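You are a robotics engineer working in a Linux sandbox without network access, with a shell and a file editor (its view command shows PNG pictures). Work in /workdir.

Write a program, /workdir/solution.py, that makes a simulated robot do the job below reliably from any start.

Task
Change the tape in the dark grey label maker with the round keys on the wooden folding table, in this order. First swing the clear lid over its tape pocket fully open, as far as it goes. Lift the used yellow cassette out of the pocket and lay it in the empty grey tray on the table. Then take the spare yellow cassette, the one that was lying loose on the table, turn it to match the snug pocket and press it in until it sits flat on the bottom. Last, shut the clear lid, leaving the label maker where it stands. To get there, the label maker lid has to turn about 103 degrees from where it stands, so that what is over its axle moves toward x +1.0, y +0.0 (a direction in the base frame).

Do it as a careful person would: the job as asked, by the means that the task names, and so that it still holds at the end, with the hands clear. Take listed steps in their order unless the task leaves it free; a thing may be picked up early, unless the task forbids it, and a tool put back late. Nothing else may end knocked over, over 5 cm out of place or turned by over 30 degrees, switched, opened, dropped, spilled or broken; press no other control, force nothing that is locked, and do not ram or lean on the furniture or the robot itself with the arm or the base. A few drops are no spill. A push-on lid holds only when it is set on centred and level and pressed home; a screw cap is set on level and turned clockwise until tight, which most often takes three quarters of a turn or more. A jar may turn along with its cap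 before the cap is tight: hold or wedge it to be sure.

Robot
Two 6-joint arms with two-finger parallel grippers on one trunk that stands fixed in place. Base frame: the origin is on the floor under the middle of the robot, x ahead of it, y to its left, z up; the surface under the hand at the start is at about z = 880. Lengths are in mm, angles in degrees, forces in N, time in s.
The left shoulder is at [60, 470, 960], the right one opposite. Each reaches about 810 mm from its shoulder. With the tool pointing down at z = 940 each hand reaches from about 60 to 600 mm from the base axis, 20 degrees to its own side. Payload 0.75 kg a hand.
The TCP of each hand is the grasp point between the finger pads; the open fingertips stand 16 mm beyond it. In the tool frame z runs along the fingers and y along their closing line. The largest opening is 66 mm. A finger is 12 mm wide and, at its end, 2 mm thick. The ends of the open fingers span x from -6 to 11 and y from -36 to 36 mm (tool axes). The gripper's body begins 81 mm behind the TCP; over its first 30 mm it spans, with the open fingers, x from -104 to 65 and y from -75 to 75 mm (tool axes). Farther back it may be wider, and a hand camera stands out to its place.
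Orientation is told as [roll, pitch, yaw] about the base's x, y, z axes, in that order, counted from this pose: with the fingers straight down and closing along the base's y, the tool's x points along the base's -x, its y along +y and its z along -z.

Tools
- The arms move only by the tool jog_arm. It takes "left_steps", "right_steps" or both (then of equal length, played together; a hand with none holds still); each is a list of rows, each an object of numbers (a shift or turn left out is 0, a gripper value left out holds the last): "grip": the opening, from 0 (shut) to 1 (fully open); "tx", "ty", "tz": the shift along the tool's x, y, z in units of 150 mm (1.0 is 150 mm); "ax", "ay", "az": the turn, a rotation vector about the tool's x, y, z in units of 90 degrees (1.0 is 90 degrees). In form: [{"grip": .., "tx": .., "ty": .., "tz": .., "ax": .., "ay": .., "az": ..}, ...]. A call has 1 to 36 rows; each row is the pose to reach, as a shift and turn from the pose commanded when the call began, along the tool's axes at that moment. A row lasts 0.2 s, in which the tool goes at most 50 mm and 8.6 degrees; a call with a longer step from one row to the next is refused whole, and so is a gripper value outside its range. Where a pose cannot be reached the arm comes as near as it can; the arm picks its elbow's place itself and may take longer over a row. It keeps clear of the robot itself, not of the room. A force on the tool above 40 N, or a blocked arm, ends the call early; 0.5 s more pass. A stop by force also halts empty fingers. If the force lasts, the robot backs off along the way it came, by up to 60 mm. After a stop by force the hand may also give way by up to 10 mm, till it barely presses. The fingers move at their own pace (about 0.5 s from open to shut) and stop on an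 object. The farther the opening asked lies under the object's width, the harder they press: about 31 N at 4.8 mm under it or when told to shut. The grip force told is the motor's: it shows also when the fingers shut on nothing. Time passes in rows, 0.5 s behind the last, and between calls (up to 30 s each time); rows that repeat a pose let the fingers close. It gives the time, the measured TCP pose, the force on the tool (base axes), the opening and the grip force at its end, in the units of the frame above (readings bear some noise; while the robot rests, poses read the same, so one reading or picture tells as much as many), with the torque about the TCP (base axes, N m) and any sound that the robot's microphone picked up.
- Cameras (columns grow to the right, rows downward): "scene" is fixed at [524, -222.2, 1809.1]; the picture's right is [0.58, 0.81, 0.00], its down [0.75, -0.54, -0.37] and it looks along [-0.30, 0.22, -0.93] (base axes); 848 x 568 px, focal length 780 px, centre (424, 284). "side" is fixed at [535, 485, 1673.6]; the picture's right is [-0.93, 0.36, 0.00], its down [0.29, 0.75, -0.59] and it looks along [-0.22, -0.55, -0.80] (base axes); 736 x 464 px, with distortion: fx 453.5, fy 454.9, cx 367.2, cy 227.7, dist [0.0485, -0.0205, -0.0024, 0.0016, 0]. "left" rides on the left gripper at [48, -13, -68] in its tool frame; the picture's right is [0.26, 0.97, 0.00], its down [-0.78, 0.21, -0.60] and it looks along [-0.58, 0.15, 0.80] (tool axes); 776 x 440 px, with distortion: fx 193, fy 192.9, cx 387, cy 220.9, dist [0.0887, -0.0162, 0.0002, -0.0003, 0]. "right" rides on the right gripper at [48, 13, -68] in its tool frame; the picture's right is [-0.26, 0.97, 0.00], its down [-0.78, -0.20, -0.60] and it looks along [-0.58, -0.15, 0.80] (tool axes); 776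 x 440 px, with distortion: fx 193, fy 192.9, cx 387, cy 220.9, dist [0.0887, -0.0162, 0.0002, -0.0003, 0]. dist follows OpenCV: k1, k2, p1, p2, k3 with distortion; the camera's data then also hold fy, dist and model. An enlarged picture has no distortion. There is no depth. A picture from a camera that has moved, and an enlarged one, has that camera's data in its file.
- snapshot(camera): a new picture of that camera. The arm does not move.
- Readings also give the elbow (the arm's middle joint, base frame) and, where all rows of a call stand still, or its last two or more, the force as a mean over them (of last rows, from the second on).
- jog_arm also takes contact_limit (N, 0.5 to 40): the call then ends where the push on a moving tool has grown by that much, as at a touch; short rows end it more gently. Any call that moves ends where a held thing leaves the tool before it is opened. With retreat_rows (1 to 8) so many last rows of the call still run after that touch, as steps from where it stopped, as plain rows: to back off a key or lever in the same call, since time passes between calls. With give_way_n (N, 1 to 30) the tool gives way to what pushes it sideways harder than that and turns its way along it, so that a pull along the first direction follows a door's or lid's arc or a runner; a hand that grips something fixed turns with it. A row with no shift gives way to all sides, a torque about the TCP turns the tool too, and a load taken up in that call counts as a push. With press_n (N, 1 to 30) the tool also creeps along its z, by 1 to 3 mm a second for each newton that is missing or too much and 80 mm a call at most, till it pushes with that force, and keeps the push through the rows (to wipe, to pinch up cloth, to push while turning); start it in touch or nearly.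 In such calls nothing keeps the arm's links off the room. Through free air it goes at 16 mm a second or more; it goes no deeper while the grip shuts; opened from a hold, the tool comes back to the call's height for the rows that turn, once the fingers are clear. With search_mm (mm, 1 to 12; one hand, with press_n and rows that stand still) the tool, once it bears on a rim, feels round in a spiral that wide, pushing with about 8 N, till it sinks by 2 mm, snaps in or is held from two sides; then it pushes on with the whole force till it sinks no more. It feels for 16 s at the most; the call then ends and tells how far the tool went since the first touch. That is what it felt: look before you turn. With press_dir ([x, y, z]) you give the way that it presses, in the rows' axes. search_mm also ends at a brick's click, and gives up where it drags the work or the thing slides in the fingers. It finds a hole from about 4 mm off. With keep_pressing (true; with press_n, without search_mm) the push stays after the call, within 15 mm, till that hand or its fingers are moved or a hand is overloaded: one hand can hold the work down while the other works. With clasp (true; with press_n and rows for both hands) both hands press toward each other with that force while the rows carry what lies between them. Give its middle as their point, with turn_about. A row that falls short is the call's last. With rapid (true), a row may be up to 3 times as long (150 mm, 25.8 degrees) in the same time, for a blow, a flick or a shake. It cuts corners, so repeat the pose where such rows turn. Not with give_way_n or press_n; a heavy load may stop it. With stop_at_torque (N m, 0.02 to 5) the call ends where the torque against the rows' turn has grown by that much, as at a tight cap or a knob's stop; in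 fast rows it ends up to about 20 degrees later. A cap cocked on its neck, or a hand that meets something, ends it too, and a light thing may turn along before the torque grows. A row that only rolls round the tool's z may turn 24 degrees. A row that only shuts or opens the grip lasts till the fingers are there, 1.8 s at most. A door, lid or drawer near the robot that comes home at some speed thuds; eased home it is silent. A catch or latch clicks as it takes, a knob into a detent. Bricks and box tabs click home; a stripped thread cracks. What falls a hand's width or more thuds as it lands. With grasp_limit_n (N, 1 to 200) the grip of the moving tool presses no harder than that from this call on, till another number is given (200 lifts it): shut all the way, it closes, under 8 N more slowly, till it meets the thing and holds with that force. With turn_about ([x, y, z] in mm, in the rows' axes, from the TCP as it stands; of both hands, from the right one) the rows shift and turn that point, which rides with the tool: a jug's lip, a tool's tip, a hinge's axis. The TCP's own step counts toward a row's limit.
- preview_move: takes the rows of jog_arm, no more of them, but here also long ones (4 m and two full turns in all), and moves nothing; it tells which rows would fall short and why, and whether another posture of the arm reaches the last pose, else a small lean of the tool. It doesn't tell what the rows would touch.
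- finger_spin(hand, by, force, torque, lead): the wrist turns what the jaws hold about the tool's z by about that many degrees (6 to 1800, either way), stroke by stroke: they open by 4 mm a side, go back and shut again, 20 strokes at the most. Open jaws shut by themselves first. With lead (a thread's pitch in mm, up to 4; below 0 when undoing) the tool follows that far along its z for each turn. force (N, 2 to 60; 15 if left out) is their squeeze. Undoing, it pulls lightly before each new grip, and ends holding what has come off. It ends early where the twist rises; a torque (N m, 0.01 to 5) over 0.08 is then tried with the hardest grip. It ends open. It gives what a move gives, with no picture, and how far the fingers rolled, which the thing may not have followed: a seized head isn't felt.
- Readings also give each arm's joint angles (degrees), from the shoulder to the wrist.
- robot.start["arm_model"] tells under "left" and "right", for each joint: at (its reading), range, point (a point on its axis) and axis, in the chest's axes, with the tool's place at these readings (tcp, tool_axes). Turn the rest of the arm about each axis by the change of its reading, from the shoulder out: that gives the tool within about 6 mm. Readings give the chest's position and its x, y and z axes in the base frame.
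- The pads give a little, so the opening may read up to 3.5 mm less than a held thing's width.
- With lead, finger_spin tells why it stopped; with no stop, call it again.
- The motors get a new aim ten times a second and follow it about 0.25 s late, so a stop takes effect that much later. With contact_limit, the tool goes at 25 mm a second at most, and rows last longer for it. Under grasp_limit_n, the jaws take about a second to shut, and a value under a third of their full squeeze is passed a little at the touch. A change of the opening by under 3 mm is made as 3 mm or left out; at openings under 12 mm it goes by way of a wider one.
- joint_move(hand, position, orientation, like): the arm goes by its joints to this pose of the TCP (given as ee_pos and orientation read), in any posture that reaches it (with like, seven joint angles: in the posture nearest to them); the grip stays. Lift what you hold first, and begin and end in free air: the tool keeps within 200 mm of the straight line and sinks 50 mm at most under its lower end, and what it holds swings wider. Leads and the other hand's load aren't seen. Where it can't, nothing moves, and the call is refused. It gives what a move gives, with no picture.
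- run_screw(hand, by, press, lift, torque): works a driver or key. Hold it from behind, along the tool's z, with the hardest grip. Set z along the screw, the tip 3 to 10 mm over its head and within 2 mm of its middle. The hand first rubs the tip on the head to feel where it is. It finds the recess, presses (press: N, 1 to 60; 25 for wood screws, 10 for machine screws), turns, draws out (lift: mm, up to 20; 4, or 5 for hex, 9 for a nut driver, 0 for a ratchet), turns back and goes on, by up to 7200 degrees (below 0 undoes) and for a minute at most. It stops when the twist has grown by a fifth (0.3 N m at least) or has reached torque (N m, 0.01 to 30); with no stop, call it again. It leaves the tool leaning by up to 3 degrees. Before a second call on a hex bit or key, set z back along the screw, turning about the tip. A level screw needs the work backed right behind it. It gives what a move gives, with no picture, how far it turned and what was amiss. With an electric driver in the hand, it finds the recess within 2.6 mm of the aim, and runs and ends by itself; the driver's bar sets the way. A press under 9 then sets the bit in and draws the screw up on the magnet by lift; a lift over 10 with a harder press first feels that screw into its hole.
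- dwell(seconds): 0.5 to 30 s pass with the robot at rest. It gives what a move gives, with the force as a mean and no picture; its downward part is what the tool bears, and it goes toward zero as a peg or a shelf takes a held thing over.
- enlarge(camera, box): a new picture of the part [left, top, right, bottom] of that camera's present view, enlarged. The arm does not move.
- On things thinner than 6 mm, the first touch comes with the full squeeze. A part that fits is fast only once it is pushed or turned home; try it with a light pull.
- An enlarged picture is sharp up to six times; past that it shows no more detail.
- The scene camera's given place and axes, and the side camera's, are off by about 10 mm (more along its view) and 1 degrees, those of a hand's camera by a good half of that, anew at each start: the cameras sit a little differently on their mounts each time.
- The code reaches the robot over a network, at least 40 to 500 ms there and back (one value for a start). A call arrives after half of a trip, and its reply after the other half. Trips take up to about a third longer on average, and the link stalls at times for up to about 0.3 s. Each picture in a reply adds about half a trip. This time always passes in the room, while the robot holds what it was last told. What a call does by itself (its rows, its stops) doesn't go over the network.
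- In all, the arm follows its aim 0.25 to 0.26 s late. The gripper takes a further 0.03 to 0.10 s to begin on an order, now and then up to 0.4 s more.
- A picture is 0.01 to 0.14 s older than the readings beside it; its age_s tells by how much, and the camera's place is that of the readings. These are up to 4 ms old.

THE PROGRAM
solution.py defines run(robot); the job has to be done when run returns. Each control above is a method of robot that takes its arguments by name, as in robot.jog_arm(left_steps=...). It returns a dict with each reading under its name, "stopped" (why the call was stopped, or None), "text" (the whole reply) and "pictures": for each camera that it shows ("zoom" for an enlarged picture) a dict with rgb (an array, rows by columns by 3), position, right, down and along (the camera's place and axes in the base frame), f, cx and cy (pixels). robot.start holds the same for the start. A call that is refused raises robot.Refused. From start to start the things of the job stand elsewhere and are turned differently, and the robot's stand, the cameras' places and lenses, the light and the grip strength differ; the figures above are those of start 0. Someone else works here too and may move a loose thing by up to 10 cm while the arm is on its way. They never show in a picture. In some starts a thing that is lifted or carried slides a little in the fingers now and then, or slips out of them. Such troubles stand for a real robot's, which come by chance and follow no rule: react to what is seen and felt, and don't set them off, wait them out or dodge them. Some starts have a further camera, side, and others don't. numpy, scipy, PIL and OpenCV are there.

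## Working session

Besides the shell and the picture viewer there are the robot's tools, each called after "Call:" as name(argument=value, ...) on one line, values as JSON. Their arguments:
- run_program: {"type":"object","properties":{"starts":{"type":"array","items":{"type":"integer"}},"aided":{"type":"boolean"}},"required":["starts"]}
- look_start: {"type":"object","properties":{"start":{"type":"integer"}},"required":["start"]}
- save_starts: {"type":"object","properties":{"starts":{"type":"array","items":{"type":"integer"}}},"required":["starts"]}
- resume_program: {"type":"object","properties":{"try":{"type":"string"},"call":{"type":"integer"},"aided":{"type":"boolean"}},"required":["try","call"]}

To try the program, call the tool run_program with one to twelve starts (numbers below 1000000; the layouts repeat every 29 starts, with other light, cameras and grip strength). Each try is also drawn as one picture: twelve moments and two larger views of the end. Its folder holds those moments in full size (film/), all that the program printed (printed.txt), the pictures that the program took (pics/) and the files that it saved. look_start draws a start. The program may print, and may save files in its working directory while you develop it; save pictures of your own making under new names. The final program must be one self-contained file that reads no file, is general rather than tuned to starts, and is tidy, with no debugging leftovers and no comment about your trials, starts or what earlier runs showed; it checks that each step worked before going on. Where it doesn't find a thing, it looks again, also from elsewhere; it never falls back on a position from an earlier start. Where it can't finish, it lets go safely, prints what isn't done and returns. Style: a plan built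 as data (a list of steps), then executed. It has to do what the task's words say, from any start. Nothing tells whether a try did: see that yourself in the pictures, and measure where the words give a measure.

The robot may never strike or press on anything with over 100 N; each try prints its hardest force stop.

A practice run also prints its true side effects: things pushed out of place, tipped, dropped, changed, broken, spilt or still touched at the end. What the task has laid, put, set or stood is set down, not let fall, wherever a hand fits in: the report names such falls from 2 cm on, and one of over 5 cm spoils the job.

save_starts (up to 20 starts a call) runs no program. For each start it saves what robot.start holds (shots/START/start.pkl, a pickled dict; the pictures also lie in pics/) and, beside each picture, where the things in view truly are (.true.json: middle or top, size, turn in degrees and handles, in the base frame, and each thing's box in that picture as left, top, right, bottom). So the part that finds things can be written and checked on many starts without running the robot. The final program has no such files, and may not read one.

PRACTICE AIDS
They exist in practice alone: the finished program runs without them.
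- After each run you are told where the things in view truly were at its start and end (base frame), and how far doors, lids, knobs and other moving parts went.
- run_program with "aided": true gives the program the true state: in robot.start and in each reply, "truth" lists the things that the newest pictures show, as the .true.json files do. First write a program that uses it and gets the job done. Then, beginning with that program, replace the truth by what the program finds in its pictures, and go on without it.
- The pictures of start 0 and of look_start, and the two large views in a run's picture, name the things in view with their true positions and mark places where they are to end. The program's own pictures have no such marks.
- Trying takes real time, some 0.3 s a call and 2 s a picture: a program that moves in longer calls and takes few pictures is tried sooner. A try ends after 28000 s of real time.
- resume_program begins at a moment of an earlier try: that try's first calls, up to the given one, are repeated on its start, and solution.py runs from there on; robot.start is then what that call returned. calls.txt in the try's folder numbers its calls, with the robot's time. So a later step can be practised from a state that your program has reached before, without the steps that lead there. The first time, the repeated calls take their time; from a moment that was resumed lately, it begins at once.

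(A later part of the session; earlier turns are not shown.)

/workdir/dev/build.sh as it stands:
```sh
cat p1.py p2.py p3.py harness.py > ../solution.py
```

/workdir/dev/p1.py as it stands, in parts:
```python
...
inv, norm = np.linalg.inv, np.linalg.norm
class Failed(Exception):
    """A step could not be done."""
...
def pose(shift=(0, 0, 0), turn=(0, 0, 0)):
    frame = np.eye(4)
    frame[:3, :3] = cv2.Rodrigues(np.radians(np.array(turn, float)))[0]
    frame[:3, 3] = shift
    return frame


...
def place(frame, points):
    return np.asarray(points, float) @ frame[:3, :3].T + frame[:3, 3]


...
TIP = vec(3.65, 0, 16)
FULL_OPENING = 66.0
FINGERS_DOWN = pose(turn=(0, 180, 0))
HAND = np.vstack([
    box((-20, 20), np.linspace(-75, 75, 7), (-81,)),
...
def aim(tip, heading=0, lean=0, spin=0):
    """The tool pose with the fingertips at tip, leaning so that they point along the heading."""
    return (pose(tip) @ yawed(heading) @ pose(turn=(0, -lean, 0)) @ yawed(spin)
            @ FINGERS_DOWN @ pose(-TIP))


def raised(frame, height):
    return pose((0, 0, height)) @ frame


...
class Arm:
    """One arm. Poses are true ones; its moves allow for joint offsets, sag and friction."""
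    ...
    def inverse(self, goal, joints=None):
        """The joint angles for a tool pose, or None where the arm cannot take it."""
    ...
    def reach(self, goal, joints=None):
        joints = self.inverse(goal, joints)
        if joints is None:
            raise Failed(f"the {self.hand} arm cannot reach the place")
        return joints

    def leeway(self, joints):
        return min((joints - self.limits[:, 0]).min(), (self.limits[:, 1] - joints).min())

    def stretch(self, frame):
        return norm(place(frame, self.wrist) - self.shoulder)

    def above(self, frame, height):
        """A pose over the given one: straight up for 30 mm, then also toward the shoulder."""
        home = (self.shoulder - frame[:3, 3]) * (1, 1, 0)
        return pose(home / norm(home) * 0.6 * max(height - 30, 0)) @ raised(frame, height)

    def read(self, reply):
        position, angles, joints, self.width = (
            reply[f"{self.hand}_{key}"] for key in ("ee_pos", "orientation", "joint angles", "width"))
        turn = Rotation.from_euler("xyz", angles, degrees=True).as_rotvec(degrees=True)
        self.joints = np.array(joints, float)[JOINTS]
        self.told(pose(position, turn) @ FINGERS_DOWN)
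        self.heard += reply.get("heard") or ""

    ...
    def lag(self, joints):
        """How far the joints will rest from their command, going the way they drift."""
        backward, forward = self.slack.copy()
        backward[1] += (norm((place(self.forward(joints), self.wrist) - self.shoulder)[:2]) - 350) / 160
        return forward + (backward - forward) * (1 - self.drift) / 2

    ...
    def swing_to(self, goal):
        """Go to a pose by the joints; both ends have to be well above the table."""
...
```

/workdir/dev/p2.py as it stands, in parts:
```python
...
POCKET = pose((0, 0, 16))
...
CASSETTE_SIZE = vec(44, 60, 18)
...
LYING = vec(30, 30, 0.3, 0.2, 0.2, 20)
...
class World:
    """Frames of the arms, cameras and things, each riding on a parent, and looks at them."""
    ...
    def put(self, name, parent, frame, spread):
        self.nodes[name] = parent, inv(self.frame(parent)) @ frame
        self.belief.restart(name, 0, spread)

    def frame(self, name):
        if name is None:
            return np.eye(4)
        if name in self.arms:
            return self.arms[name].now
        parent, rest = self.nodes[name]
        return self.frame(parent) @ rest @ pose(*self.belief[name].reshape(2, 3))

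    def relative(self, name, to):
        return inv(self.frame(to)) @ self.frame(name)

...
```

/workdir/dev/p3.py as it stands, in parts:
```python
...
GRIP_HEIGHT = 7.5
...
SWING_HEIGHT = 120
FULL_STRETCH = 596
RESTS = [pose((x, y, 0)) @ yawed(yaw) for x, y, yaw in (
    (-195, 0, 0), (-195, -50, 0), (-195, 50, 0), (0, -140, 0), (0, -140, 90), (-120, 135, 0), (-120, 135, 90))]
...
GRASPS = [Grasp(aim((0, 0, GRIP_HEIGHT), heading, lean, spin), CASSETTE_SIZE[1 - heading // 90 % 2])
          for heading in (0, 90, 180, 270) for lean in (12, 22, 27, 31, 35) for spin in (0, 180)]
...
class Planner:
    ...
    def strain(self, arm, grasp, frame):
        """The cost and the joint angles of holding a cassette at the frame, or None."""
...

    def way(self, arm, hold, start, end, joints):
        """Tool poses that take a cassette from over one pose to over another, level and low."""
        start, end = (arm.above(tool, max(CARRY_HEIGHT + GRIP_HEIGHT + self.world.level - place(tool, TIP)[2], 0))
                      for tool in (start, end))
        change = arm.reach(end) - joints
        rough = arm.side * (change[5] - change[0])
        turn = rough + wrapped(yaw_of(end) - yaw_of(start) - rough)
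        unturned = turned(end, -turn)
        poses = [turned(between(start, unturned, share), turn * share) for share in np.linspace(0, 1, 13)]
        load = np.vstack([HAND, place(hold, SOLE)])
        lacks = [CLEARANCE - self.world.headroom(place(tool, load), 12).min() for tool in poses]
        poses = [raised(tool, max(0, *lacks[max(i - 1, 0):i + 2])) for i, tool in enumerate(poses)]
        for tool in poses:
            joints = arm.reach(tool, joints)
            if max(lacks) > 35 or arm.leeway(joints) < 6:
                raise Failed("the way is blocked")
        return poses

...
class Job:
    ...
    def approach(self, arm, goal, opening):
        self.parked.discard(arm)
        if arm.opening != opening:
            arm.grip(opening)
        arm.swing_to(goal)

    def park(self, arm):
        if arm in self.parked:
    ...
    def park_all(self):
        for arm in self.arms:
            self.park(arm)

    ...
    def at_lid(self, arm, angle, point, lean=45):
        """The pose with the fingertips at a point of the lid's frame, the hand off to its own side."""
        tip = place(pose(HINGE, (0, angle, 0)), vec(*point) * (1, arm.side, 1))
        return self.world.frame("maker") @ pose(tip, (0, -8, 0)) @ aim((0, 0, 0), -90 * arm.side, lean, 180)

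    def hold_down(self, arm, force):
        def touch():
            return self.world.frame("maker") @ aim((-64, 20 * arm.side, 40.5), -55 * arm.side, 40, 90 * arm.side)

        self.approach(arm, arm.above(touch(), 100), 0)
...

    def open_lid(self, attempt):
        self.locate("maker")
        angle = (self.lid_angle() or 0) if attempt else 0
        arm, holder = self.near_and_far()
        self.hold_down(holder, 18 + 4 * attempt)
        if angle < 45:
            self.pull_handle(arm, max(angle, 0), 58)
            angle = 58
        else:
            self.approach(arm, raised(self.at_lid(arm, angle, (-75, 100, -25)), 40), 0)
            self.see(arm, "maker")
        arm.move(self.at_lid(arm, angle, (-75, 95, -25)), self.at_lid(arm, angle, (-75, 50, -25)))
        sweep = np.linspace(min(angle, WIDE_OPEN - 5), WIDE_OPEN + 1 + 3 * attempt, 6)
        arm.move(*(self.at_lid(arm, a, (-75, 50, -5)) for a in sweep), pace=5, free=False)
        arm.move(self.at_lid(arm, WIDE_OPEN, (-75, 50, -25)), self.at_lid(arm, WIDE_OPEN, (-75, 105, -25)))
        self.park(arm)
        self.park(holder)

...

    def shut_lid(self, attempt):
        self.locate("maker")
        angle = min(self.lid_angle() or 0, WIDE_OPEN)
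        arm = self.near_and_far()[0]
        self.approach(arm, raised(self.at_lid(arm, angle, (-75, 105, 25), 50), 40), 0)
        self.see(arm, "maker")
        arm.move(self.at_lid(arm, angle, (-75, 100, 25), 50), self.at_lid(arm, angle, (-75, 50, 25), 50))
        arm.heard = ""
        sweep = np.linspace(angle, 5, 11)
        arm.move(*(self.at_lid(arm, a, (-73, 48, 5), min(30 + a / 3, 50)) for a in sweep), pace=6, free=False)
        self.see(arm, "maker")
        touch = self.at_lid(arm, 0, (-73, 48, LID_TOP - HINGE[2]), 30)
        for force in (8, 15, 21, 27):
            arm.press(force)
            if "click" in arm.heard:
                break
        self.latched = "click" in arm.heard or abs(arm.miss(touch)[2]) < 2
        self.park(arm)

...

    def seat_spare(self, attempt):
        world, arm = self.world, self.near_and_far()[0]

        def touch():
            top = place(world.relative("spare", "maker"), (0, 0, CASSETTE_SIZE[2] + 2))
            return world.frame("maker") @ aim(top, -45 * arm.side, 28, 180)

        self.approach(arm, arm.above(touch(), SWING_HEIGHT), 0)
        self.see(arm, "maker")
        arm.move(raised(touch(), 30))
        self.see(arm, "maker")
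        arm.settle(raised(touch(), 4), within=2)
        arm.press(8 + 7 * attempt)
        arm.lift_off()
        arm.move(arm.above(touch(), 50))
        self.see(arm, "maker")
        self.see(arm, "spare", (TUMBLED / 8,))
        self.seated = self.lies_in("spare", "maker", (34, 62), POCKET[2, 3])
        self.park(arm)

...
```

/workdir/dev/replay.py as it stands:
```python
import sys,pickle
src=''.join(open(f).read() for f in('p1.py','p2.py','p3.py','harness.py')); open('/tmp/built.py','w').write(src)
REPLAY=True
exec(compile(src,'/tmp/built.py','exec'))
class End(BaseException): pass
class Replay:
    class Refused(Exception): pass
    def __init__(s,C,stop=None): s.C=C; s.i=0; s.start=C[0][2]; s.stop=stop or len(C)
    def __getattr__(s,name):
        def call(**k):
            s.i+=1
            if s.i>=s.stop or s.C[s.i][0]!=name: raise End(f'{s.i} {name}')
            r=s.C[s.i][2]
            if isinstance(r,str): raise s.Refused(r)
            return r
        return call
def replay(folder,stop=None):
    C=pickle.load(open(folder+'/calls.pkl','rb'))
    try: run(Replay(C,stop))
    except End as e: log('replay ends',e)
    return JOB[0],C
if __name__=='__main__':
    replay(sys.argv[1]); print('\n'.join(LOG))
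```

Call:
run_program(starts=[1,7,16], aided=true)

```text
start 1: the program ran to its end; ended at 214 s after 140 calls; force stops 0; side effects: none; picture: runs/012_start1/film.png
truly, at the start (base frame, mm): label maker lid middle [458.0, 50.0, 925.0], turned to -0.0 degrees (shut 0.0, open 105.0); label tape cassette middle [460.0, 50.0, 905.0], turned -90.0 degrees; odds and ends tray middle [319.0, -237.0, 895.0], turned 149.0 degrees; spare tape cassette middle [317.0, 235.0, 889.0], turned 39.0 degrees; label maker tape bay top [460.0, 50.0, 896.0], turned -90.0 degrees; label maker power key middle [322.0, 85.0, 923.0], slid to -0.0 (shut 0.0, open 4.0); label maker socks key middle [357.0, 90.0, 923.0], slid to -0.0 (shut 0.0, open 4.0); label maker print key middle [322.0, 15.0, 923.0], slid to -0.0 (shut 0.0, open 4.0); label maker towels key middle [357.0, 50.0, 923.0], slid to -0.0 (shut 0.0, open 4.0); label maker sheets key middle [357.0, 10.0, 923.0], slid to -0.0 (shut 0.0, open 4.0); label maker middle [400.0, 10.0, 900.0], turned -90.0 degrees; stain brush middle [520.0, 240.0, 897.0], turned -80.0 degrees; sponge middle [520.0, 370.0, 896.0]; label maker cord middle [610.0, 62.0, 890.0]; kitchen scale tare button middle [514.0, -385.0, 899.0], slid to -0.0 (shut 0.0, open 2.0)
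truly, at the end (base frame, mm): label maker lid middle [513.0, 50.0, 968.0], turned to 105.0 degrees (shut 0.0, open 105.0); label tape cassette middle [324.0, -235.0, 893.0], turned -121.0 degrees; odds and ends tray middle [319.0, -237.0, 895.0], turned 149.0 degrees; spare tape cassette middle [462.0, 50.0, 905.0], turned 90.0 degrees; label maker tape bay top [460.0, 51.0, 896.0], turned -90.0 degrees; label maker power key middle [322.0, 86.0, 923.0], slid to -0.0 (shut 0.0, open 4.0); label maker socks key middle [357.0, 91.0, 923.0], slid to -0.0 (shut 0.0, open 4.0); yellow dishcloth middle [343.0, -452.0, 881.0], its own corners [[249.0, -358.0, 881.0], [236.0, -526.0, 881.0], [432.0, -542.0, 883.0], [446.0, -375.0, 881.0]], 100% lying open; label maker towels key middle [357.0, 51.0, 923.0], slid to -0.0 (shut 0.0, open 4.0); label maker print key middle [322.0, 16.0, 923.0], slid to -0.0 (shut 0.0, open 4.0); label maker sheets key middle [357.0, 11.0, 923.0], slid to -0.0 (shut 0.0, open 4.0); label maker middle [400.0, 11.0, 900.0], turned -90.0 degrees; stain brush middle [520.0, 240.0, 897.0], turned -80.0 degrees; kitchen scale tare button middle [514.0, -385.0, 899.0], slid to -0.0 (shut 0.0, open 2.0); sponge middle [520.0, 370.0, 896.0]
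truly, parts that move: label maker lid turns from 0 (shut) to 105 (open) degrees: -0 at the start, -0 to 105 on the way, 105 at the end; label maker power key slides from 0 (shut) to 4 (open) mm: -0 at the start, -0 to -0 on the way, -0 at the end; label maker socks key slides from 0 (shut) to 4 (open) mm: -0 at the start, -0 to -0 on the way, -0 at the end; label maker print key slides from 0 (shut) to 4 (open) mm: -0 at the start, -0 to -0 on the way, -0 at the end; label maker towels key slides from 0 (shut) to 4 (open) mm: -0 at the start, -0 to -0 on the way, -0 at the end; label maker sheets key slides from 0 (shut) to 4 (open) mm: -0 at the start, -0 to -0 on the way, -0 at the end; kitchen scale tare button slides from 0 (shut) to 2 (open) mm: -0 at the start, -0 to -0 on the way, -0 at the end; sock drawer slides from 0 (shut) to 336 (open) mm: -0 at the start, -0 to -0 on the way, -0 at the end
press the spare cassette flat: the left arm cannot reach the place
press the spare cassette flat: the left arm cannot reach the place
press the spare cassette flat: the left arm cannot reach the place
Not done: press the spare cassette flat; shut the lid

start 7: the program ran to its end; ended at 168 s after 128 calls; force stops 0; side effects: none; picture: runs/012_start7/film.png
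truly, at the start (base frame, mm): label maker lid middle [458.0, 0.0, 925.0], turned to -0.0 degrees (shut 0.0, open 105.0); label tape cassette middle [460.0, 0.0, 905.0], turned -90.0 degrees; odds and ends tray middle [367.0, -318.0, 895.0], turned 10.0 degrees; spare tape cassette middle [433.0, 282.0, 889.0], turned 104.0 degrees; label maker tape bay top [460.0, 0.0, 896.0], turned -90.0 degrees; label maker power key middle [322.0, 35.0, 923.0], slid to -0.0 (shut 0.0, open 4.0); label maker print key middle [322.0, -35.0, 923.0], slid to -0.0 (shut 0.0, open 4.0); label maker socks key middle [357.0, 40.0, 923.0], slid to -0.0 (shut 0.0, open 4.0); label maker sheets key middle [357.0, -40.0, 923.0], slid to -0.0 (shut 0.0, open 4.0); label maker towels key middle [357.0, 0.0, 923.0], slid to -0.0 (shut 0.0, open 4.0); label maker middle [400.0, -40.0, 900.0], turned -90.0 degrees; stain brush middle [520.0, 190.0, 897.0], turned -80.0 degrees; sponge middle [520.0, 320.0, 896.0]; label maker cord middle [610.0, 12.0, 890.0]; label maker plug middle [640.0, 125.0, 894.0], turned 0.0 degrees; brass door key middle [635.0, 195.0, 881.0], turned -70.0 degrees
truly, at the end (base frame, mm): label maker lid middle [514.0, -1.0, 968.0], turned to 105.0 degrees (shut 0.0, open 105.0); label tape cassette middle [367.0, -316.0, 893.0], turned -169.0 degrees; odds and ends tray middle [367.0, -318.0, 895.0], turned 10.0 degrees; spare tape cassette middle [461.0, 0.0, 905.0], turned 90.0 degrees; label maker tape bay top [461.0, -1.0, 896.0], turned -90.0 degrees; label maker middle [401.0, -40.0, 900.0], turned -90.0 degrees; label maker towels key middle [358.0, 0.0, 923.0], slid to -0.0 (shut 0.0, open 4.0); label maker socks key middle [358.0, 40.0, 923.0], slid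 to -0.0 (shut 0.0, open 4.0); label maker sheets key middle [358.0, -40.0, 923.0], slid to -0.0 (shut 0.0, open 4.0); label maker power key middle [323.0, 35.0, 923.0], slid to -0.0 (shut 0.0, open 4.0); label maker print key middle [323.0, -35.0, 923.0], slid to -0.0 (shut 0.0, open 4.0); label maker cord middle [611.0, 12.0, 890.0]; stain brush middle [520.0, 190.0, 897.0], turned -80.0 degrees; label maker plug middle [640.0, 125.0, 894.0], turned 0.0 degrees; brass door key middle [635.0, 195.0, 881.0], turned -70.0 degrees; stain kit drawer middle [447.0, 210.0, 750.0], slid to 0.0 (shut 0.0, open 336.0)
truly, parts that move: label maker lid turns from 0 (shut) to 105 (open) degrees: -0 at the start, -0 to 105 on the way, 105 at the end; label maker power key slides from 0 (shut) to 4 (open) mm: -0 at the start, -0 to -0 on the way, -0 at the end; label maker print key slides from 0 (shut) to 4 (open) mm: -0 at the start, -0 to -0 on the way, -0 at the end; label maker socks key slides from 0 (shut) to 4 (open) mm: -0 at the start, -0 to -0 on the way, -0 at the end; label maker sheets key slides from 0 (shut) to 4 (open) mm: -0 at the start, -0 to -0 on the way, -0 at the end; label maker towels key slides from 0 (shut) to 4 (open) mm: -0 at the start, -0 to -0 on the way, -0 at the end; kitchen scale tare button slides from 0 (shut) to 2 (open) mm: -0 at the start, -0 to -0 on the way, -0 at the end; stain kit drawer slides from 0 (shut) to 336 (open) mm: 0 at the start, 0 to 0 on the way, 0 at the end
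press the spare cassette flat: the left arm cannot reach the place
letting go: the left arm cannot reach the place
press the spare cassette flat: the left arm cannot reach the place
letting go: the left arm cannot reach the place
press the spare cassette flat: the left arm cannot reach the place
letting go: the left arm cannot reach the place
Not done: press the spare cassette flat; shut the lid

start 16: the program ran to its end; ended at 234 s after 143 calls; force stops 0; side effects: none; picture: runs/012_start16/film.png
truly, at the start (base frame, mm): label maker lid middle [508.0, 0.0, 925.0], turned to -0.0 degrees (shut 0.0, open 105.0); label tape cassette middle [510.0, 0.0, 905.0], turned -90.0 degrees; odds and ends tray middle [414.0, -286.0, 895.0], turned -88.0 degrees; spare tape cassette middle [357.0, 153.0, 889.0], turned 148.0 degrees; label maker tape bay top [510.0, 0.0, 896.0], turned -90.0 degrees; label maker power key middle [372.0, 35.0, 923.0], slid to -0.0 (shut 0.0, open 4.0); label maker print key middle [372.0, -35.0, 923.0], slid to -0.0 (shut 0.0, open 4.0); label maker socks key middle [407.0, 40.0, 923.0], slid to -0.0 (shut 0.0, open 4.0); label maker sheets key middle [407.0, -40.0, 923.0], slid to -0.0 (shut 0.0, open 4.0); label maker towels key middle [407.0, 0.0, 923.0], slid to -0.0 (shut 0.0, open 4.0); label maker middle [450.0, -40.0, 900.0], turned -90.0 degrees; stain brush middle [570.0, 190.0, 897.0], turned -80.0 degrees; sponge middle [570.0, 320.0, 896.0]
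truly, at the end (base frame, mm): label maker lid middle [563.0, 0.0, 968.0], turned to 105.0 degrees (shut 0.0, open 105.0); label tape cassette middle [415.0, -285.0, 893.0], turned -118.0 degrees; odds and ends tray middle [414.0, -286.0, 895.0], turned -88.0 degrees; spare tape cassette middle [511.0, 1.0, 905.0], turned 90.0 degrees; label maker tape bay top [510.0, 0.0, 896.0], turned -91.0 degrees; label maker power key middle [372.0, 36.0, 923.0], slid to -0.0 (shut 0.0, open 4.0); label maker print key middle [372.0, -34.0, 923.0], slid to -0.0 (shut 0.0, open 4.0); label maker socks key middle [407.0, 41.0, 923.0], slid to -0.0 (shut 0.0, open 4.0); label maker sheets key middle [407.0, -39.0, 923.0], slid to -0.0 (shut 0.0, open 4.0); yellow dishcloth middle [393.0, -502.0, 881.0], its own corners [[299.0, -408.0, 881.0], [286.0, -576.0, 881.0], [482.0, -592.0, 883.0], [496.0, -425.0, 881.0]], 100% lying open; label maker towels key middle [407.0, 1.0, 923.0], slid to -0.0 (shut 0.0, open 4.0); label maker middle [450.0, -39.0, 900.0], turned -91.0 degrees
truly, parts that move: label maker lid turns from 0 (shut) to 105 (open) degrees: -0 at the start, -0 to 105 on the way, 105 at the end; label maker power key slides from 0 (shut) to 4 (open) mm: -0 at the start, -0 to -0 on the way, -0 at the end; label maker print key slides from 0 (shut) to 4 (open) mm: -0 at the start, -0 to -0 on the way, -0 at the end; label maker socks key slides from 0 (shut) to 4 (open) mm: -0 at the start, -0 to -0 on the way, -0 at the end; label maker sheets key slides from 0 (shut) to 4 (open) mm: -0 at the start, -0 to -0 on the way, -0 at the end; label maker towels key slides from 0 (shut) to 4 (open) mm: -0 at the start, -0 to -0 on the way, -0 at the end; kitchen scale tare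 button slides from 0 (shut) to 2 (open) mm: -0 at the start, -0 to -0 on the way, -0 at the end; clothes peg leg turns from 0 (shut) to 22 (open) degrees: -0 at the start, -0 to -0 on the way, -0 at the end
press the spare cassette flat: the left arm cannot reach the place
press the spare cassette flat: the left arm cannot reach the place
press the spare cassette flat: the left arm cannot reach the place
Not done: press the spare cassette flat; shut the lid
```

```bash
cd /workdir/dev; for s in 7; do sed -n '/== put the spare/,$p' ../runs/012_start$s/log.txt | cut -c1-150; done; for s in 1 16; do grep -E "NO|!!|plan|lid sc" ../runs/012_start$s/log.txt | cut -c1-150; done
```

```text
== put the spare cassette in the pocket
91   obs scene maker OK 0.79 [464.1  -5.7 879.6] -0.2 t0.4 
92   obs scene spare OK 0.99 [435.1 277.8 879.1] 14.6 t0.2 
  plan left cost 5.4 head 0 lean 31 spin 0 maker [ 0.  0. 16.] 0
93 grip l [-296.4  271.9  207.7]  w66.1 F[-1.  1. -1.]  
94 swing_to l [-80.6 306.3 128.6] e[-2.8 -1.  -0.1] w66.1 F[-0. -1.  8.]  
95   obs left spare OK 0.93 [440.6 276.  879.7] 14.0 t0.2 
96 move l [-31.9 281.   40. ] e[-1.6 -2.2 -0.4] w66.1 F[-11.   7.   1.]  
97   obs left spare OK 0.79 [441.  276.  880.4] 13.8 t0.3 
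98 move l [-29.1 280.8  25.5] e[ 0.4 -2.2  1.1] w66.1 F[ 1. -2.  8.]  
99 move l [-29.5 282.8  24.1] e[ 0.  -0.2 -0.3] w66.1 F[ 0. -1.  4.]  
100 move l [-28.8 283.2   9.6] e[0.7 0.1 1.2] w66.1 F[ 1. -1.  7.]  
101 grip l [-28.5 282.9   9.4]  w58.9 F[-1.  2.  5.]  
102 move l [-30.4 284.6  37.9] e[-0.9  1.7 -2.6] w58.9 F[  1.   1. -11.]  | lid 105 bay [461,-1,896] -90 t0 U[367,-316,893] -169 t0 S[431,283,917] 105
103   obs left spare OK 0.62 [439.2 277.3 908.9] 13.9 t1.2 hold [1.4 0.1 0.9] [ 0.2 -0.7  0.3]
104 move l [ 1.6  0.5 62.3] e[ 0.3  0.6 -1.8] w58.9 F[-16.  27.  -6.]  | lid 105 bay [461,-1,896] -90 t0 U[367,-316,893] -169 t0 S[464,-1,944] 90 t1
105   obs left maker OK 0.82 [465.9  -5.6 880.7] -0.8 t0.3 
106   obs left spare OK 0.82 [467.7  -5.3 937. ] -0.3 t0.9 hold [2.6 0.  0.1] [ 0.2 -1.2  0.1]
107 move l [ 1.6  0.  53.3] e[-0.9  0.2  1.7] w58.9 F[ 19. -28.   3.]  | lid 105 bay [461,-1,896] -90 t0 U[367,-316,893] -169 t0 S[461,-1,934] 90 t1
108   obs left spare OK 0.87 [465.3  -5.2 926.5] -1.1 t0.6 hold [2.5 0.1 0.1] [ 0.2 -1.2  0.1]
109 move l [ 3.3 -0.7 25. ] e[ 1.  -0.8  5.4] w58.9 F[ 4. -4.  7.]  | lid 105 bay [461,-1,896] -90 t0 U[367,-316,893] -169 t0 S[462,-1,906] 90 t2
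110 grip l [ 2.9 -0.9 24.6]  w66.1 F[ 2. -2.  1.]  | lid 105 bay [461,-1,896] -90 t0 U[367,-316,893] -169 t0 S[462,-1,905] 90 t0
111 move l [ 1.6 -0.  51.8] e[-0.8  0.1 -1.9] w66.1 F[-0.  0. -9.]  
112 move l [-19.1  23.  137.3] e[-0.1 -0.4  2.5] w66.1 F[ 15. -25.   5.]  
113 swing_to l [-297.2  267.1  207.9] e[ 2.3 -3.1 -3.4] w66.1 F[ 4. -9.  5.]  
114   obs scene maker OK 0.79 [466.3  -6.1 880.7] -0.7 t0.3 
115   obs scene spare OK 1.00 [466.5  -6.2 896.7] -0.4 t0.3 
== press the spare cassette flat
116 grip l [-298.7  269.2  207.3]  w0.0 F[ 4. -9.  6.]  
117 swing_to l [-38.2  41.8 147.5] e[-3.1  2.  -8.8] w0.0 F[-12.  13.  -6.]  
118   obs left maker OK 0.79 [466.4  -6.3 880.9] -0.7 t0.3 
119 move l [ 0.9  1.1 65.8] e[ 0.6  1.5 -0.2] w0.0 F[-14.  17.  -1.]  
120   obs left maker OK 0.70 [465.7  -5.5 881.1] -0.7 t0.3 
121 move l [ 2.  -0.7 42.9] e[ 1.7 -0.4  2.9] w0.0 F[0. 0. 6.]  
122 move l [ 0.5  0.4 38.2] e[ 0.2  0.7 -1.8] w0.0 F[  9. -12.   4.]  
123 press l [ 0.5  0.4 36.8]  w0.0 F[ 14. -15.  12.]  | lid 105 bay [461,-1,896] -90 t0 U[367,-316,893] -169 t0 S[462,-2,905] 90 t0
125 lift_off l [ 2.5 -1.8 62.8]  w0.0 F[-15.  17.  -5.]  | lid 105 bay [461,-1,896] -90 t0 U[367,-316,893] -169 t0 S[461,0,905] 90 t0
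126 move l [-7.2  7.2 83.7] e[ 0.3 -1.4 -2.3] w0.0 F[ 13. -14.  -1.]  
127   obs left maker OK 0.77 [465.7  -5.5 881.1] -0.8 t0.3 
128   obs left spare OK 1.00 [464.9  -4.3 897.9] -0.9 t1.7 
128 !! move Failed('the left arm cannot reach the place')
128 !! move Failed('the left arm cannot reach the place')
128 !! swing_to Failed('the left arm cannot reach the place')
128 !! move Failed('the left arm cannot reach the place')
128 !! swing_to Failed('the left arm cannot reach the place')
128 !! move Failed('the left arm cannot reach the place')
57   lid scene 104.5 | lid 105 bay [460,51,896] -90 t0 U[460,51,905] -90 t0 S[317,235,889] 39 t0
  plan left cost 0.5 head 0 lean 31 spin 0 maker [-195.  -50.    0.] 0
  plan right cost 0.7 head 0 lean 27 spin 0 tray [0. 0. 4.] -90
  plan left cost 2.8 head 0 lean 22 spin 0 maker [ 0.  0. 16.] 0
137 !! swing_to Failed('the left arm cannot reach the place')
138 !! swing_to Failed('the left arm cannot reach the place')
139 !! swing_to Failed('the left arm cannot reach the place')
59   lid scene 105.0 | lid 105 bay [510,0,896] -91 t0 U[510,0,905] -91 t0 S[357,153,889] 148 t0
  plan left cost 10.7 head 0 lean 35 spin 0 maker [-195.  -50.    0.] 0
  plan right cost 0.6 head 0 lean 22 spin 180 tray [0. 0. 4.] -30
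  plan left cost 11.8 head 0 lean 35 spin 0 maker [ 0.  0. 16.] 0
140 !! swing_to Failed('the left arm cannot reach the place')
141 !! swing_to Failed('the left arm cannot reach the place')
142 !! swing_to Failed('the left arm cannot reach the place')
```

```bash
cd /workdir/dev; python - <<'E'
s=open('p3.py').read()
a=s.index('    def seat_spare('); b=s.index('        self.approach(arm, arm.above(touch(), SWING_HEIGHT), 0)')
s=s[:a]+'''    def seat_spare(self, attempt):
        world = self.world
        arm, grasp = self.planner.handiest(world.frame("maker") @ POCKET)

        def touch():
            top = place(world.relative("spare", "maker"), (0, 0, CASSETTE_SIZE[2] + 2))
            return world.frame("maker") @ pose(top - (0, 0, GRIP_HEIGHT)) @ grasp.tool

'''+s[b:]
s=s.replace('''    def way(self, arm, hold''','''    def handiest(self, frame):
        """The arm and the grasp that get at a cassette with the least strain."""
        options = [(strain[0], arm, grasp) for arm, grasp in itertools.product(self.world.arms.values(), GRASPS)
                   if (strain := self.strain(arm, grasp, frame))]
        if not options:
            raise Failed("no hand can get at the cassette")
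        return min(options, key=lambda option: option[0])[1:]

    def way(self, arm, hold''')
open('p3.py','w').write(s)
E
cat > dry.py <<'E'
# kinematic dry run of the lid and seat steps over a grid of maker places
from replay import *
st=pickle.load(open('../shots/0/start.pkl','rb'))
class R:
    start=st
    class Refused(Exception): pass
STAT={}
def send(self,frames,**o):
    for f in frames:
        j=self.inverse(f,self.joints)
        if j is None: raise Failed(f'{self.hand} cmd unreachable')
        self.joints=j
        STAT['stretch']=max(STAT['stretch'],self.stretch(f)); STAT['lee']=min(STAT['lee'],self.leeway(j)); STAT['wrist']=min(STAT['wrist'],abs(j[4]))
    self.command=frames[-1]
    if 'press_n' not in o and self.bearing is None: self.joints=j+self.lag(j)
    self.width=7 if self.opening==0 else self.opening; self.heard='click'
def swing(self,g):
    self.joints=self.reach(g); self.command=g; self.pushing=None
Arm.send=send; Arm.swing_to=swing
Job.see=lambda *a,**k:None; Job.locate=lambda s,n:s.park_all()
World.lid_angle=lambda s,c:ANG[0]
import harness_stub if False else None
E
sed -i '$d' dry.py; cat >> dry.py <<'E'
def _nolog(*a): pass
src=''.join(open(f).read() for f in('p1.py','p2.py','p3.py')); exec(compile(src,'/tmp/built.py','exec'))
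Arm.send=send; Arm.swing_to=swing
Job.see=lambda *a,**k:None; Job.locate=lambda s,n:s.park_all()
World.lid_angle=lambda s,c:ANG[0]
ANG=[0]
for x in (410,460,510,560):
  for y in (-100,-50,0,50,100,150):
    out=[]
    for name,ang in (('open_lid',0),('seat_spare',0),('shut_lid',105)):
        j=Job(R); ANG[0]=ang; STAT.update(stretch=0,lee=999,wrist=999)
        j.world.put('maker','table',pose((x,y,880)),LYING); j.world.put('spare','maker',pose((x,y,896)),LYING)
        try: getattr(j,name)(0); out.append(f"ok s{STAT['stretch']:.0f} l{STAT['lee']:.0f} w{STAT['wrist']:.0f}")
        except Failed as e: out.append(str(e)+' @'+','.join(str(f.lineno) for f in traceback.extract_tb(sys.exc_info()[2])[1:3]))
    print(x,y,out)
E
python dry.py
```

```text
410 -100 ['ok s520 l31 w31', 'ok s597 l11 w68', 'ok s476 l31 w42']
410 -50 ['ok s483 l31 w25', 'ok s597 l11 w66', 'ok s495 l31 w41']
410 0 ['ok s510 l31 w21', 'ok s564 l26 w67', 'ok s517 l31 w41']
410 50 ['ok s483 l31 w25', 'ok s541 l26 w66', 'ok s494 l31 w41']
410 100 ['ok s521 l31 w31', 'ok s529 l26 w68', 'ok s476 l31 w42']
410 150 ['ok s563 l31 w38', 'ok s513 l26 w63', 'ok s463 l31 w45']
460 -100 ['ok s542 l31 w33', 'ok s597 l11 w72', 'ok s520 l31 w47']
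460 -50 ['ok s524 l31 w27', 'ok s597 l11 w64', 'ok s537 l31 w46']
460 0 ['ok s546 l31 w23', 'ok s587 l24 w70', 'ok s557 l31 w46']
460 50 ['ok s524 l31 w28', 'ok s554 l26 w64', 'ok s537 l31 w46']
460 100 ['ok s543 l31 w33', 'ok s558 l26 w72', 'ok s520 l31 w47']
460 150 ['ok s583 l25 w42', 'ok s527 l26 w67', 'ok s508 l31 w49']
510 -100 ['ok s568 l30 w38', 'ok s597 l11 w61', 'ok s565 l30 w52']
510 -50 ['ok s566 l31 w32', 'ok s597 l11 w64', 'ok s580 l25 w52']
510 0 ['ok s586 l25 w27', 'ok s602 l17 w71', 'ok s599 l17 w53']
510 50 ['ok s566 l31 w32', 'ok s576 l26 w64', 'ok s580 l25 w52']
510 100 ['ok s568 l30 w38', 'ok s553 l26 w61', 'ok s565 l30 w52']
510 150 ['the right arm cannot reach the place @1027,904', 'ok s531 l26 w59', 'ok s554 l31 w53']
560 -100 ['ok s596 l20 w45', 'ok s597 l11 w61', 'the right arm cannot reach the place @1036,894']
560 -50 ['the right arm cannot reach the place @1024,463', 'ok s597 l11 w65', 'the right arm cannot reach the place @1036,894']
560 0 ['the left arm cannot reach the place @1017,1001', 'no hand can get at the cassette @1157,815', 'the left arm cannot reach the place @1036,894']
560 50 ['the left arm cannot reach the place @1024,463', 'ok s595 l20 w65', 'the left arm cannot reach the place @1036,894']
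560 100 ['ok s596 l20 w45', 'ok s574 l26 w61', 'the left arm cannot reach the place @1036,894']
560 150 ['the right arm cannot reach the place @1015,975', 'ok s556 l26 w58', 'ok s601 l16 w58']
```

```bash
cd /workdir/dev; python - <<'E'
s=open('p1.py').read()
s=s.replace('''    def above(self, frame, height):
        """A pose over the given one: straight up for 30 mm, then also toward the shoulder."""
        home = (self.shoulder - frame[:3, 3]) * (1, 1, 0)
        return pose(home / norm(home) * 0.6 * max(height - 30, 0)) @ raised(frame, height)
''','''    def drawn_in(self, frame, way):
        home = (self.shoulder - frame[:3, 3]) * (1, 1, 0)
        return pose(home / norm(home) * way) @ frame

    def above(self, frame, height):
        """A pose over the given one: straight up for 30 mm, then also toward the shoulder."""
        return self.drawn_in(raised(frame, height), 0.6 * max(height - 30, 0))

    def leaning(self, frame, heading, lean, spin):
        """The tool pose for the fingertips at the frame, leaning more where they would not reach."""
        poses = [frame @ aim((0, 0, 0), heading, lean + more, spin) for more in range(13)]
        return next((tool for tool in poses if self.stretch(tool) < FULL_STRETCH - 10), poses[-1])
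''')
s=s.replace("FULL_OPENING = 66.0\n","FULL_OPENING = 66.0\nFULL_STRETCH = 596\n")
open('p1.py','w').write(s)
s=open('p3.py').read()
s=s.replace("FULL_STRETCH = 596\n","")
s=s.replace('''        arm.swing_to(goal)

    def park(''','''        arm.swing_to(arm.drawn_in(goal, max(arm.stretch(goal) - FULL_STRETCH + 15, 0) * 1.3))

    def park(''')
s=s.replace('''        return self.world.frame("maker") @ pose(tip, (0, -8, 0)) @ aim((0, 0, 0), -90 * arm.side, lean, 180)
''','''        return arm.leaning(self.world.frame("maker") @ pose(tip, (0, -8, 0)), -90 * arm.side, lean, 180)
''')
s=s.replace('''            return self.world.frame("maker") @ aim((-64, 20 * arm.side, 40.5), -55 * arm.side, 40, 90 * arm.side)
''','''            display = self.world.frame("maker") @ pose((-64, 20 * arm.side, 40.5))
            return arm.leaning(display, -55 * arm.side, 40, 90 * arm.side)
''')
open('p3.py','w').write(s)
E
python dry.py | tail -12; sh build.sh
```

```text
510 -100 ['ok s568 l30 w38', 'ok s597 l11 w61', 'ok s565 l30 w52']
510 -50 ['ok s566 l31 w32', 'ok s597 l11 w64', 'ok s580 l25 w52']
510 0 ['ok s586 l25 w27', 'ok s602 l17 w71', 'ok s587 l19 w53']
510 50 ['ok s566 l31 w32', 'ok s576 l26 w64', 'ok s580 l25 w52']
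510 100 ['ok s568 l30 w38', 'ok s553 l26 w61', 'ok s565 l30 w52']
510 150 ['ok s603 l15 w46', 'ok s531 l26 w59', 'ok s554 l31 w53']
560 -100 ['ok s596 l20 w45', 'ok s597 l11 w61', 'ok s601 l12 w58']
560 -50 ['ok s594 l18 w37', 'ok s597 l11 w65', 'the right arm cannot reach the place @1047,472']
560 0 ['the left arm cannot reach the place @1033,472', 'no hand can get at the cassette @1166,823', 'the left arm cannot reach the place @1047,472']
560 50 ['ok s594 l18 w37', 'ok s595 l20 w65', 'the left arm cannot reach the place @1047,472']
560 100 ['ok s596 l20 w45', 'ok s574 l26 w61', 'ok s600 l12 w58']
560 150 ['ok s600 l15 w35', 'ok s556 l26 w58', 'ok s592 l16 w58']
```

Call:
run_program(starts=[1,9,16], aided=true)

```text
start 1: the program ran to its end; ended at 261 s after 169 calls; force stops 0; side effects: none; picture: runs/013_start1/film.png
truly, at the start (base frame, mm): label maker lid middle [458.0, 50.0, 925.0], turned to -0.0 degrees (shut 0.0, open 105.0); label tape cassette middle [460.0, 50.0, 905.0], turned -90.0 degrees; odds and ends tray middle [319.0, -237.0, 895.0], turned 149.0 degrees; spare tape cassette middle [317.0, 235.0, 889.0], turned 39.0 degrees; label maker tape bay top [460.0, 50.0, 896.0], turned -90.0 degrees; label maker power key middle [322.0, 85.0, 923.0], slid to -0.0 (shut 0.0, open 4.0); label maker socks key middle [357.0, 90.0, 923.0], slid to -0.0 (shut 0.0, open 4.0); label maker print key middle [322.0, 15.0, 923.0], slid to -0.0 (shut 0.0, open 4.0); label maker towels key middle [357.0, 50.0, 923.0], slid to -0.0 (shut 0.0, open 4.0); label maker sheets key middle [357.0, 10.0, 923.0], slid to -0.0 (shut 0.0, open 4.0); label maker middle [400.0, 10.0, 900.0], turned -90.0 degrees; stain brush middle [520.0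, 240.0, 897.0], turned -80.0 degrees; sponge middle [520.0, 370.0, 896.0]; label maker cord middle [610.0, 62.0, 890.0]; kitchen scale tare button middle [514.0, -385.0, 899.0], slid to -0.0 (shut 0.0, open 2.0)
truly, at the end (base frame, mm): label maker lid middle [457.0, 51.0, 925.0], turned to -0.0 degrees (shut 0.0, open 105.0); label tape cassette middle [321.0, -238.0, 893.0], turned -120.0 degrees; odds and ends tray middle [319.0, -237.0, 895.0], turned 149.0 degrees; spare tape cassette middle [460.0, 51.0, 905.0], turned 90.0 degrees; label maker tape bay top [460.0, 51.0, 896.0], turned -90.0 degrees; label maker power key middle [322.0, 86.0, 923.0], slid to -0.0 (shut 0.0, open 4.0); label maker socks key middle [357.0, 91.0, 923.0], slid to -0.0 (shut 0.0, open 4.0); yellow dishcloth middle [343.0, -452.0, 881.0], its own corners [[249.0, -358.0, 881.0], [236.0, -526.0, 881.0], [432.0, -542.0, 883.0], [446.0, -375.0, 881.0]], 100% lying open; label maker towels key middle [357.0, 51.0, 923.0], slid to -0.0 (shut 0.0, open 4.0); label maker print key middle [322.0, 16.0, 923.0], slid to -0.0 (shut 0.0, open 4.0); label maker sheets key middle [357.0, 11.0, 923.0], slid to -0.0 (shut 0.0, open 4.0); label maker middle [400.0, 11.0, 900.0], turned -90.0 degrees; stain brush middle [520.0, 240.0, 897.0], turned -80.0 degrees; kitchen scale tare button middle [514.0, -385.0, 899.0], slid to -0.0 (shut 0.0, open 2.0); sponge middle [520.0, 370.0, 896.0]
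truly, parts that move: label maker lid turns from 0 (shut) to 105 (open) degrees: -0 at the start, -0 to 105 on the way, -0 at the end; label maker power key slides from 0 (shut) to 4 (open) mm: -0 at the start, -0 to -0 on the way, -0 at the end; label maker socks key slides from 0 (shut) to 4 (open) mm: -0 at the start, -0 to -0 on the way, -0 at the end; label maker print key slides from 0 (shut) to 4 (open) mm: -0 at the start, -0 to -0 on the way, -0 at the end; label maker towels key slides from 0 (shut) to 4 (open) mm: -0 at the start, -0 to -0 on the way, -0 at the end; label maker sheets key slides from 0 (shut) to 4 (open) mm: -0 at the start, -0 to -0 on the way, -0 at the end; kitchen scale tare button slides from 0 (shut) to 2 (open) mm: -0 at the start, -0 to -0 on the way, -0 at the end; sock drawer slides from 0 (shut) to 336 (open) mm: -0 at the start, -0 to -0 on the way, -0 at the end
The tape is changed and the lid is shut.

start 9: the program ran to its end; ended at 241 s after 164 calls; force stops 0; side effects: none; picture: runs/013_start9/film.png
truly, at the start (base frame, mm): label maker lid middle [458.0, -50.0, 925.0], turned to -0.0 degrees (shut 0.0, open 105.0); label tape cassette middle [460.0, -50.0, 905.0], turned -90.0 degrees; odds and ends tray middle [326.0, -333.0, 895.0], turned 82.0 degrees; spare tape cassette middle [412.0, 154.0, 889.0], turned -120.0 degrees; label maker tape bay top [460.0, -50.0, 896.0], turned -90.0 degrees; label maker print key middle [322.0, -85.0, 923.0], slid to -0.0 (shut 0.0, open 4.0); label maker sheets key middle [357.0, -90.0, 923.0], slid to -0.0 (shut 0.0, open 4.0); label maker power key middle [322.0, -15.0, 923.0], slid to -0.0 (shut 0.0, open 4.0); label maker socks key middle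 [357.0, -10.0, 923.0], slid to -0.0 (shut 0.0, open 4.0); label maker towels key middle [357.0, -50.0, 923.0], slid to -0.0 (shut 0.0, open 4.0); label maker middle [400.0, -90.0, 900.0], turned -90.0 degrees; stain brush middle [520.0, 140.0, 897.0], turned -80.0 degrees; sponge middle [520.0, 270.0, 896.0]; label maker cord middle [610.0, -38.0, 890.0]; label maker plug middle [640.0, 75.0, 894.0], turned 0.0 degrees; brass door key middle [635.0, 145.0, 881.0], turned -70.0 degrees
truly, at the end (base frame, mm): label maker lid middle [459.0, -50.0, 925.0], turned to -0.0 degrees (shut 0.0, open 105.0); label tape cassette middle [327.0, -332.0, 893.0], turned -129.0 degrees; odds and ends tray middle [326.0, -333.0, 895.0], turned 82.0 degrees; spare tape cassette middle [462.0, -53.0, 905.0], turned -89.0 degrees; label maker tape bay top [461.0, -49.0, 896.0], turned -89.0 degrees; label maker print key middle [324.0, -86.0, 923.0], slid to -0.0 (shut 0.0, open 4.0); label maker sheets key middle [359.0, -91.0, 923.0], slid to -0.0 (shut 0.0, open 4.0); label maker towels key middle [358.0, -51.0, 923.0], slid to -0.0 (shut 0.0, open 4.0); label maker power key middle [323.0, -16.0, 923.0], slid to -0.0 (shut 0.0, open 4.0); label maker socks key middle [358.0, -11.0, 923.0], slid to -0.0 (shut 0.0, open 4.0); label maker middle [402.0, -90.0, 900.0], turned -89.0 degrees; yellow dishcloth middle [343.0, -552.0, 881.0], its own corners [[249.0, -458.0, 881.0], [236.0, -626.0, 881.0], [432.0, -642.0, 883.0], [446.0, -475.0, 881.0]], 100% lying open; sponge middle [520.0, 270.0, 896.0]; stain brush middle [520.0, 140.0, 897.0], turned -80.0 degrees; sock drawer middle [447.0, -280.0, 750.0], slid to -0.0 (shut 0.0, open 336.0)
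truly, parts that move: label maker lid turns from 0 (shut) to 105 (open) degrees: -0 at the start, -0 to 105 on the way, -0 at the end; label maker print key slides from 0 (shut) to 4 (open) mm: -0 at the start, -0 to -0 on the way, -0 at the end; label maker sheets key slides from 0 (shut) to 4 (open) mm: -0 at the start, -0 to -0 on the way, -0 at the end; label maker power key slides from 0 (shut) to 4 (open) mm: -0 at the start, -0 to -0 on the way, -0 at the end; label maker socks key slides from 0 (shut) to 4 (open) mm: -0 at the start, -0 to -0 on the way, -0 at the end; label maker towels key slides from 0 (shut) to 4 (open) mm: -0 at the start, -0 to -0 on the way, -0 at the end; kitchen scale tare button slides from 0 (shut) to 2 (open) mm: -0 at the start, -0 to -0 on the way, -0 at the end; sock drawer slides from 0 (shut) to 336 (open) mm: -0 at the start, -0 to -0 on the way, -0 at the end
The tape is changed and the lid is shut.

start 16: the program ran to its end; ended at 130 s after 89 calls; force stops 0; side effects: none; picture: runs/013_start16/film.png
truly, at the start (base frame, mm): label maker lid middle [508.0, 0.0, 925.0], turned to -0.0 degrees (shut 0.0, open 105.0); label tape cassette middle [510.0, 0.0, 905.0], turned -90.0 degrees; odds and ends tray middle [414.0, -286.0, 895.0], turned -88.0 degrees; spare tape cassette middle [357.0, 153.0, 889.0], turned 148.0 degrees; label maker tape bay top [510.0, 0.0, 896.0], turned -90.0 degrees; label maker power key middle [372.0, 35.0, 923.0], slid to -0.0 (shut 0.0, open 4.0); label maker print key middle [372.0, -35.0, 923.0], slid to -0.0 (shut 0.0, open 4.0); label maker socks key middle [407.0, 40.0, 923.0], slid to -0.0 (shut 0.0, open 4.0); label maker sheets key middle [407.0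, -40.0, 923.0], slid to -0.0 (shut 0.0, open 4.0); label maker towels key middle [407.0, 0.0, 923.0], slid to -0.0 (shut 0.0, open 4.0); label maker middle [450.0, -40.0, 900.0], turned -90.0 degrees; stain brush middle [570.0, 190.0, 897.0], turned -80.0 degrees; sponge middle [570.0, 320.0, 896.0]
truly, at the end (base frame, mm): label maker lid middle [563.0, 0.0, 968.0], turned to 105.0 degrees (shut 0.0, open 105.0); label tape cassette middle [509.0, 0.0, 905.0], turned -90.0 degrees; odds and ends tray middle [414.0, -286.0, 895.0], turned -88.0 degrees; spare tape cassette middle [357.0, 153.0, 889.0], turned 148.0 degrees; label maker tape bay top [510.0, 0.0, 896.0], turned -90.0 degrees; label maker power key middle [372.0, 36.0, 923.0], slid to -0.0 (shut 0.0, open 4.0); label maker print key middle [371.0, -34.0, 923.0], slid to -0.0 (shut 0.0, open 4.0); label maker socks key middle [407.0, 41.0, 923.0], slid to -0.0 (shut 0.0, open 4.0); label maker sheets key middle [406.0, -39.0, 923.0], slid to -0.0 (shut 0.0, open 4.0); yellow dishcloth middle [393.0, -502.0, 881.0], its own corners [[299.0, -408.0, 881.0], [286.0, -576.0, 881.0], [482.0, -592.0, 883.0], [496.0, -425.0, 881.0]], 100% lying open; label maker towels key middle [407.0, 1.0, 923.0], slid to -0.0 (shut 0.0, open 4.0); label maker middle [449.0, -40.0, 900.0], turned -90.0 degrees
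truly, parts that move: label maker lid turns from 0 (shut) to 105 (open) degrees: -0 at the start, -0 to 105 on the way, 105 at the end; label maker power key slides from 0 (shut) to 4 (open) mm: -0 at the start, -0 to -0 on the way, -0 at the end; label maker print key slides from 0 (shut) to 4 (open) mm: -0 at the start, -0 to -0 on the way, -0 at the end; label maker socks key slides from 0 (shut) to 4 (open) mm: -0 at the start, -0 to -0 on the way, -0 at the end; label maker sheets key slides from 0 (shut) to 4 (open) mm: -0 at the start, -0 to -0 on the way, -0 at the end; label maker towels key slides from 0 (shut) to 4 (open) mm: -0 at the start, -0 to -0 on the way, -0 at the end
lay the used cassette in the tray: the fingers did not get down beside the used cassette
lay the used cassette in the tray: no hand can take the cassette there
lay the used cassette in the tray: no hand can take the cassette there
lay the used cassette in the tray: no hand can take the cassette there
lay the used cassette in the tray: no hand can take the cassette there
Not done: lay the used cassette in the tray; put the spare cassette in the pocket; press the spare cassette flat; shut the lid
```

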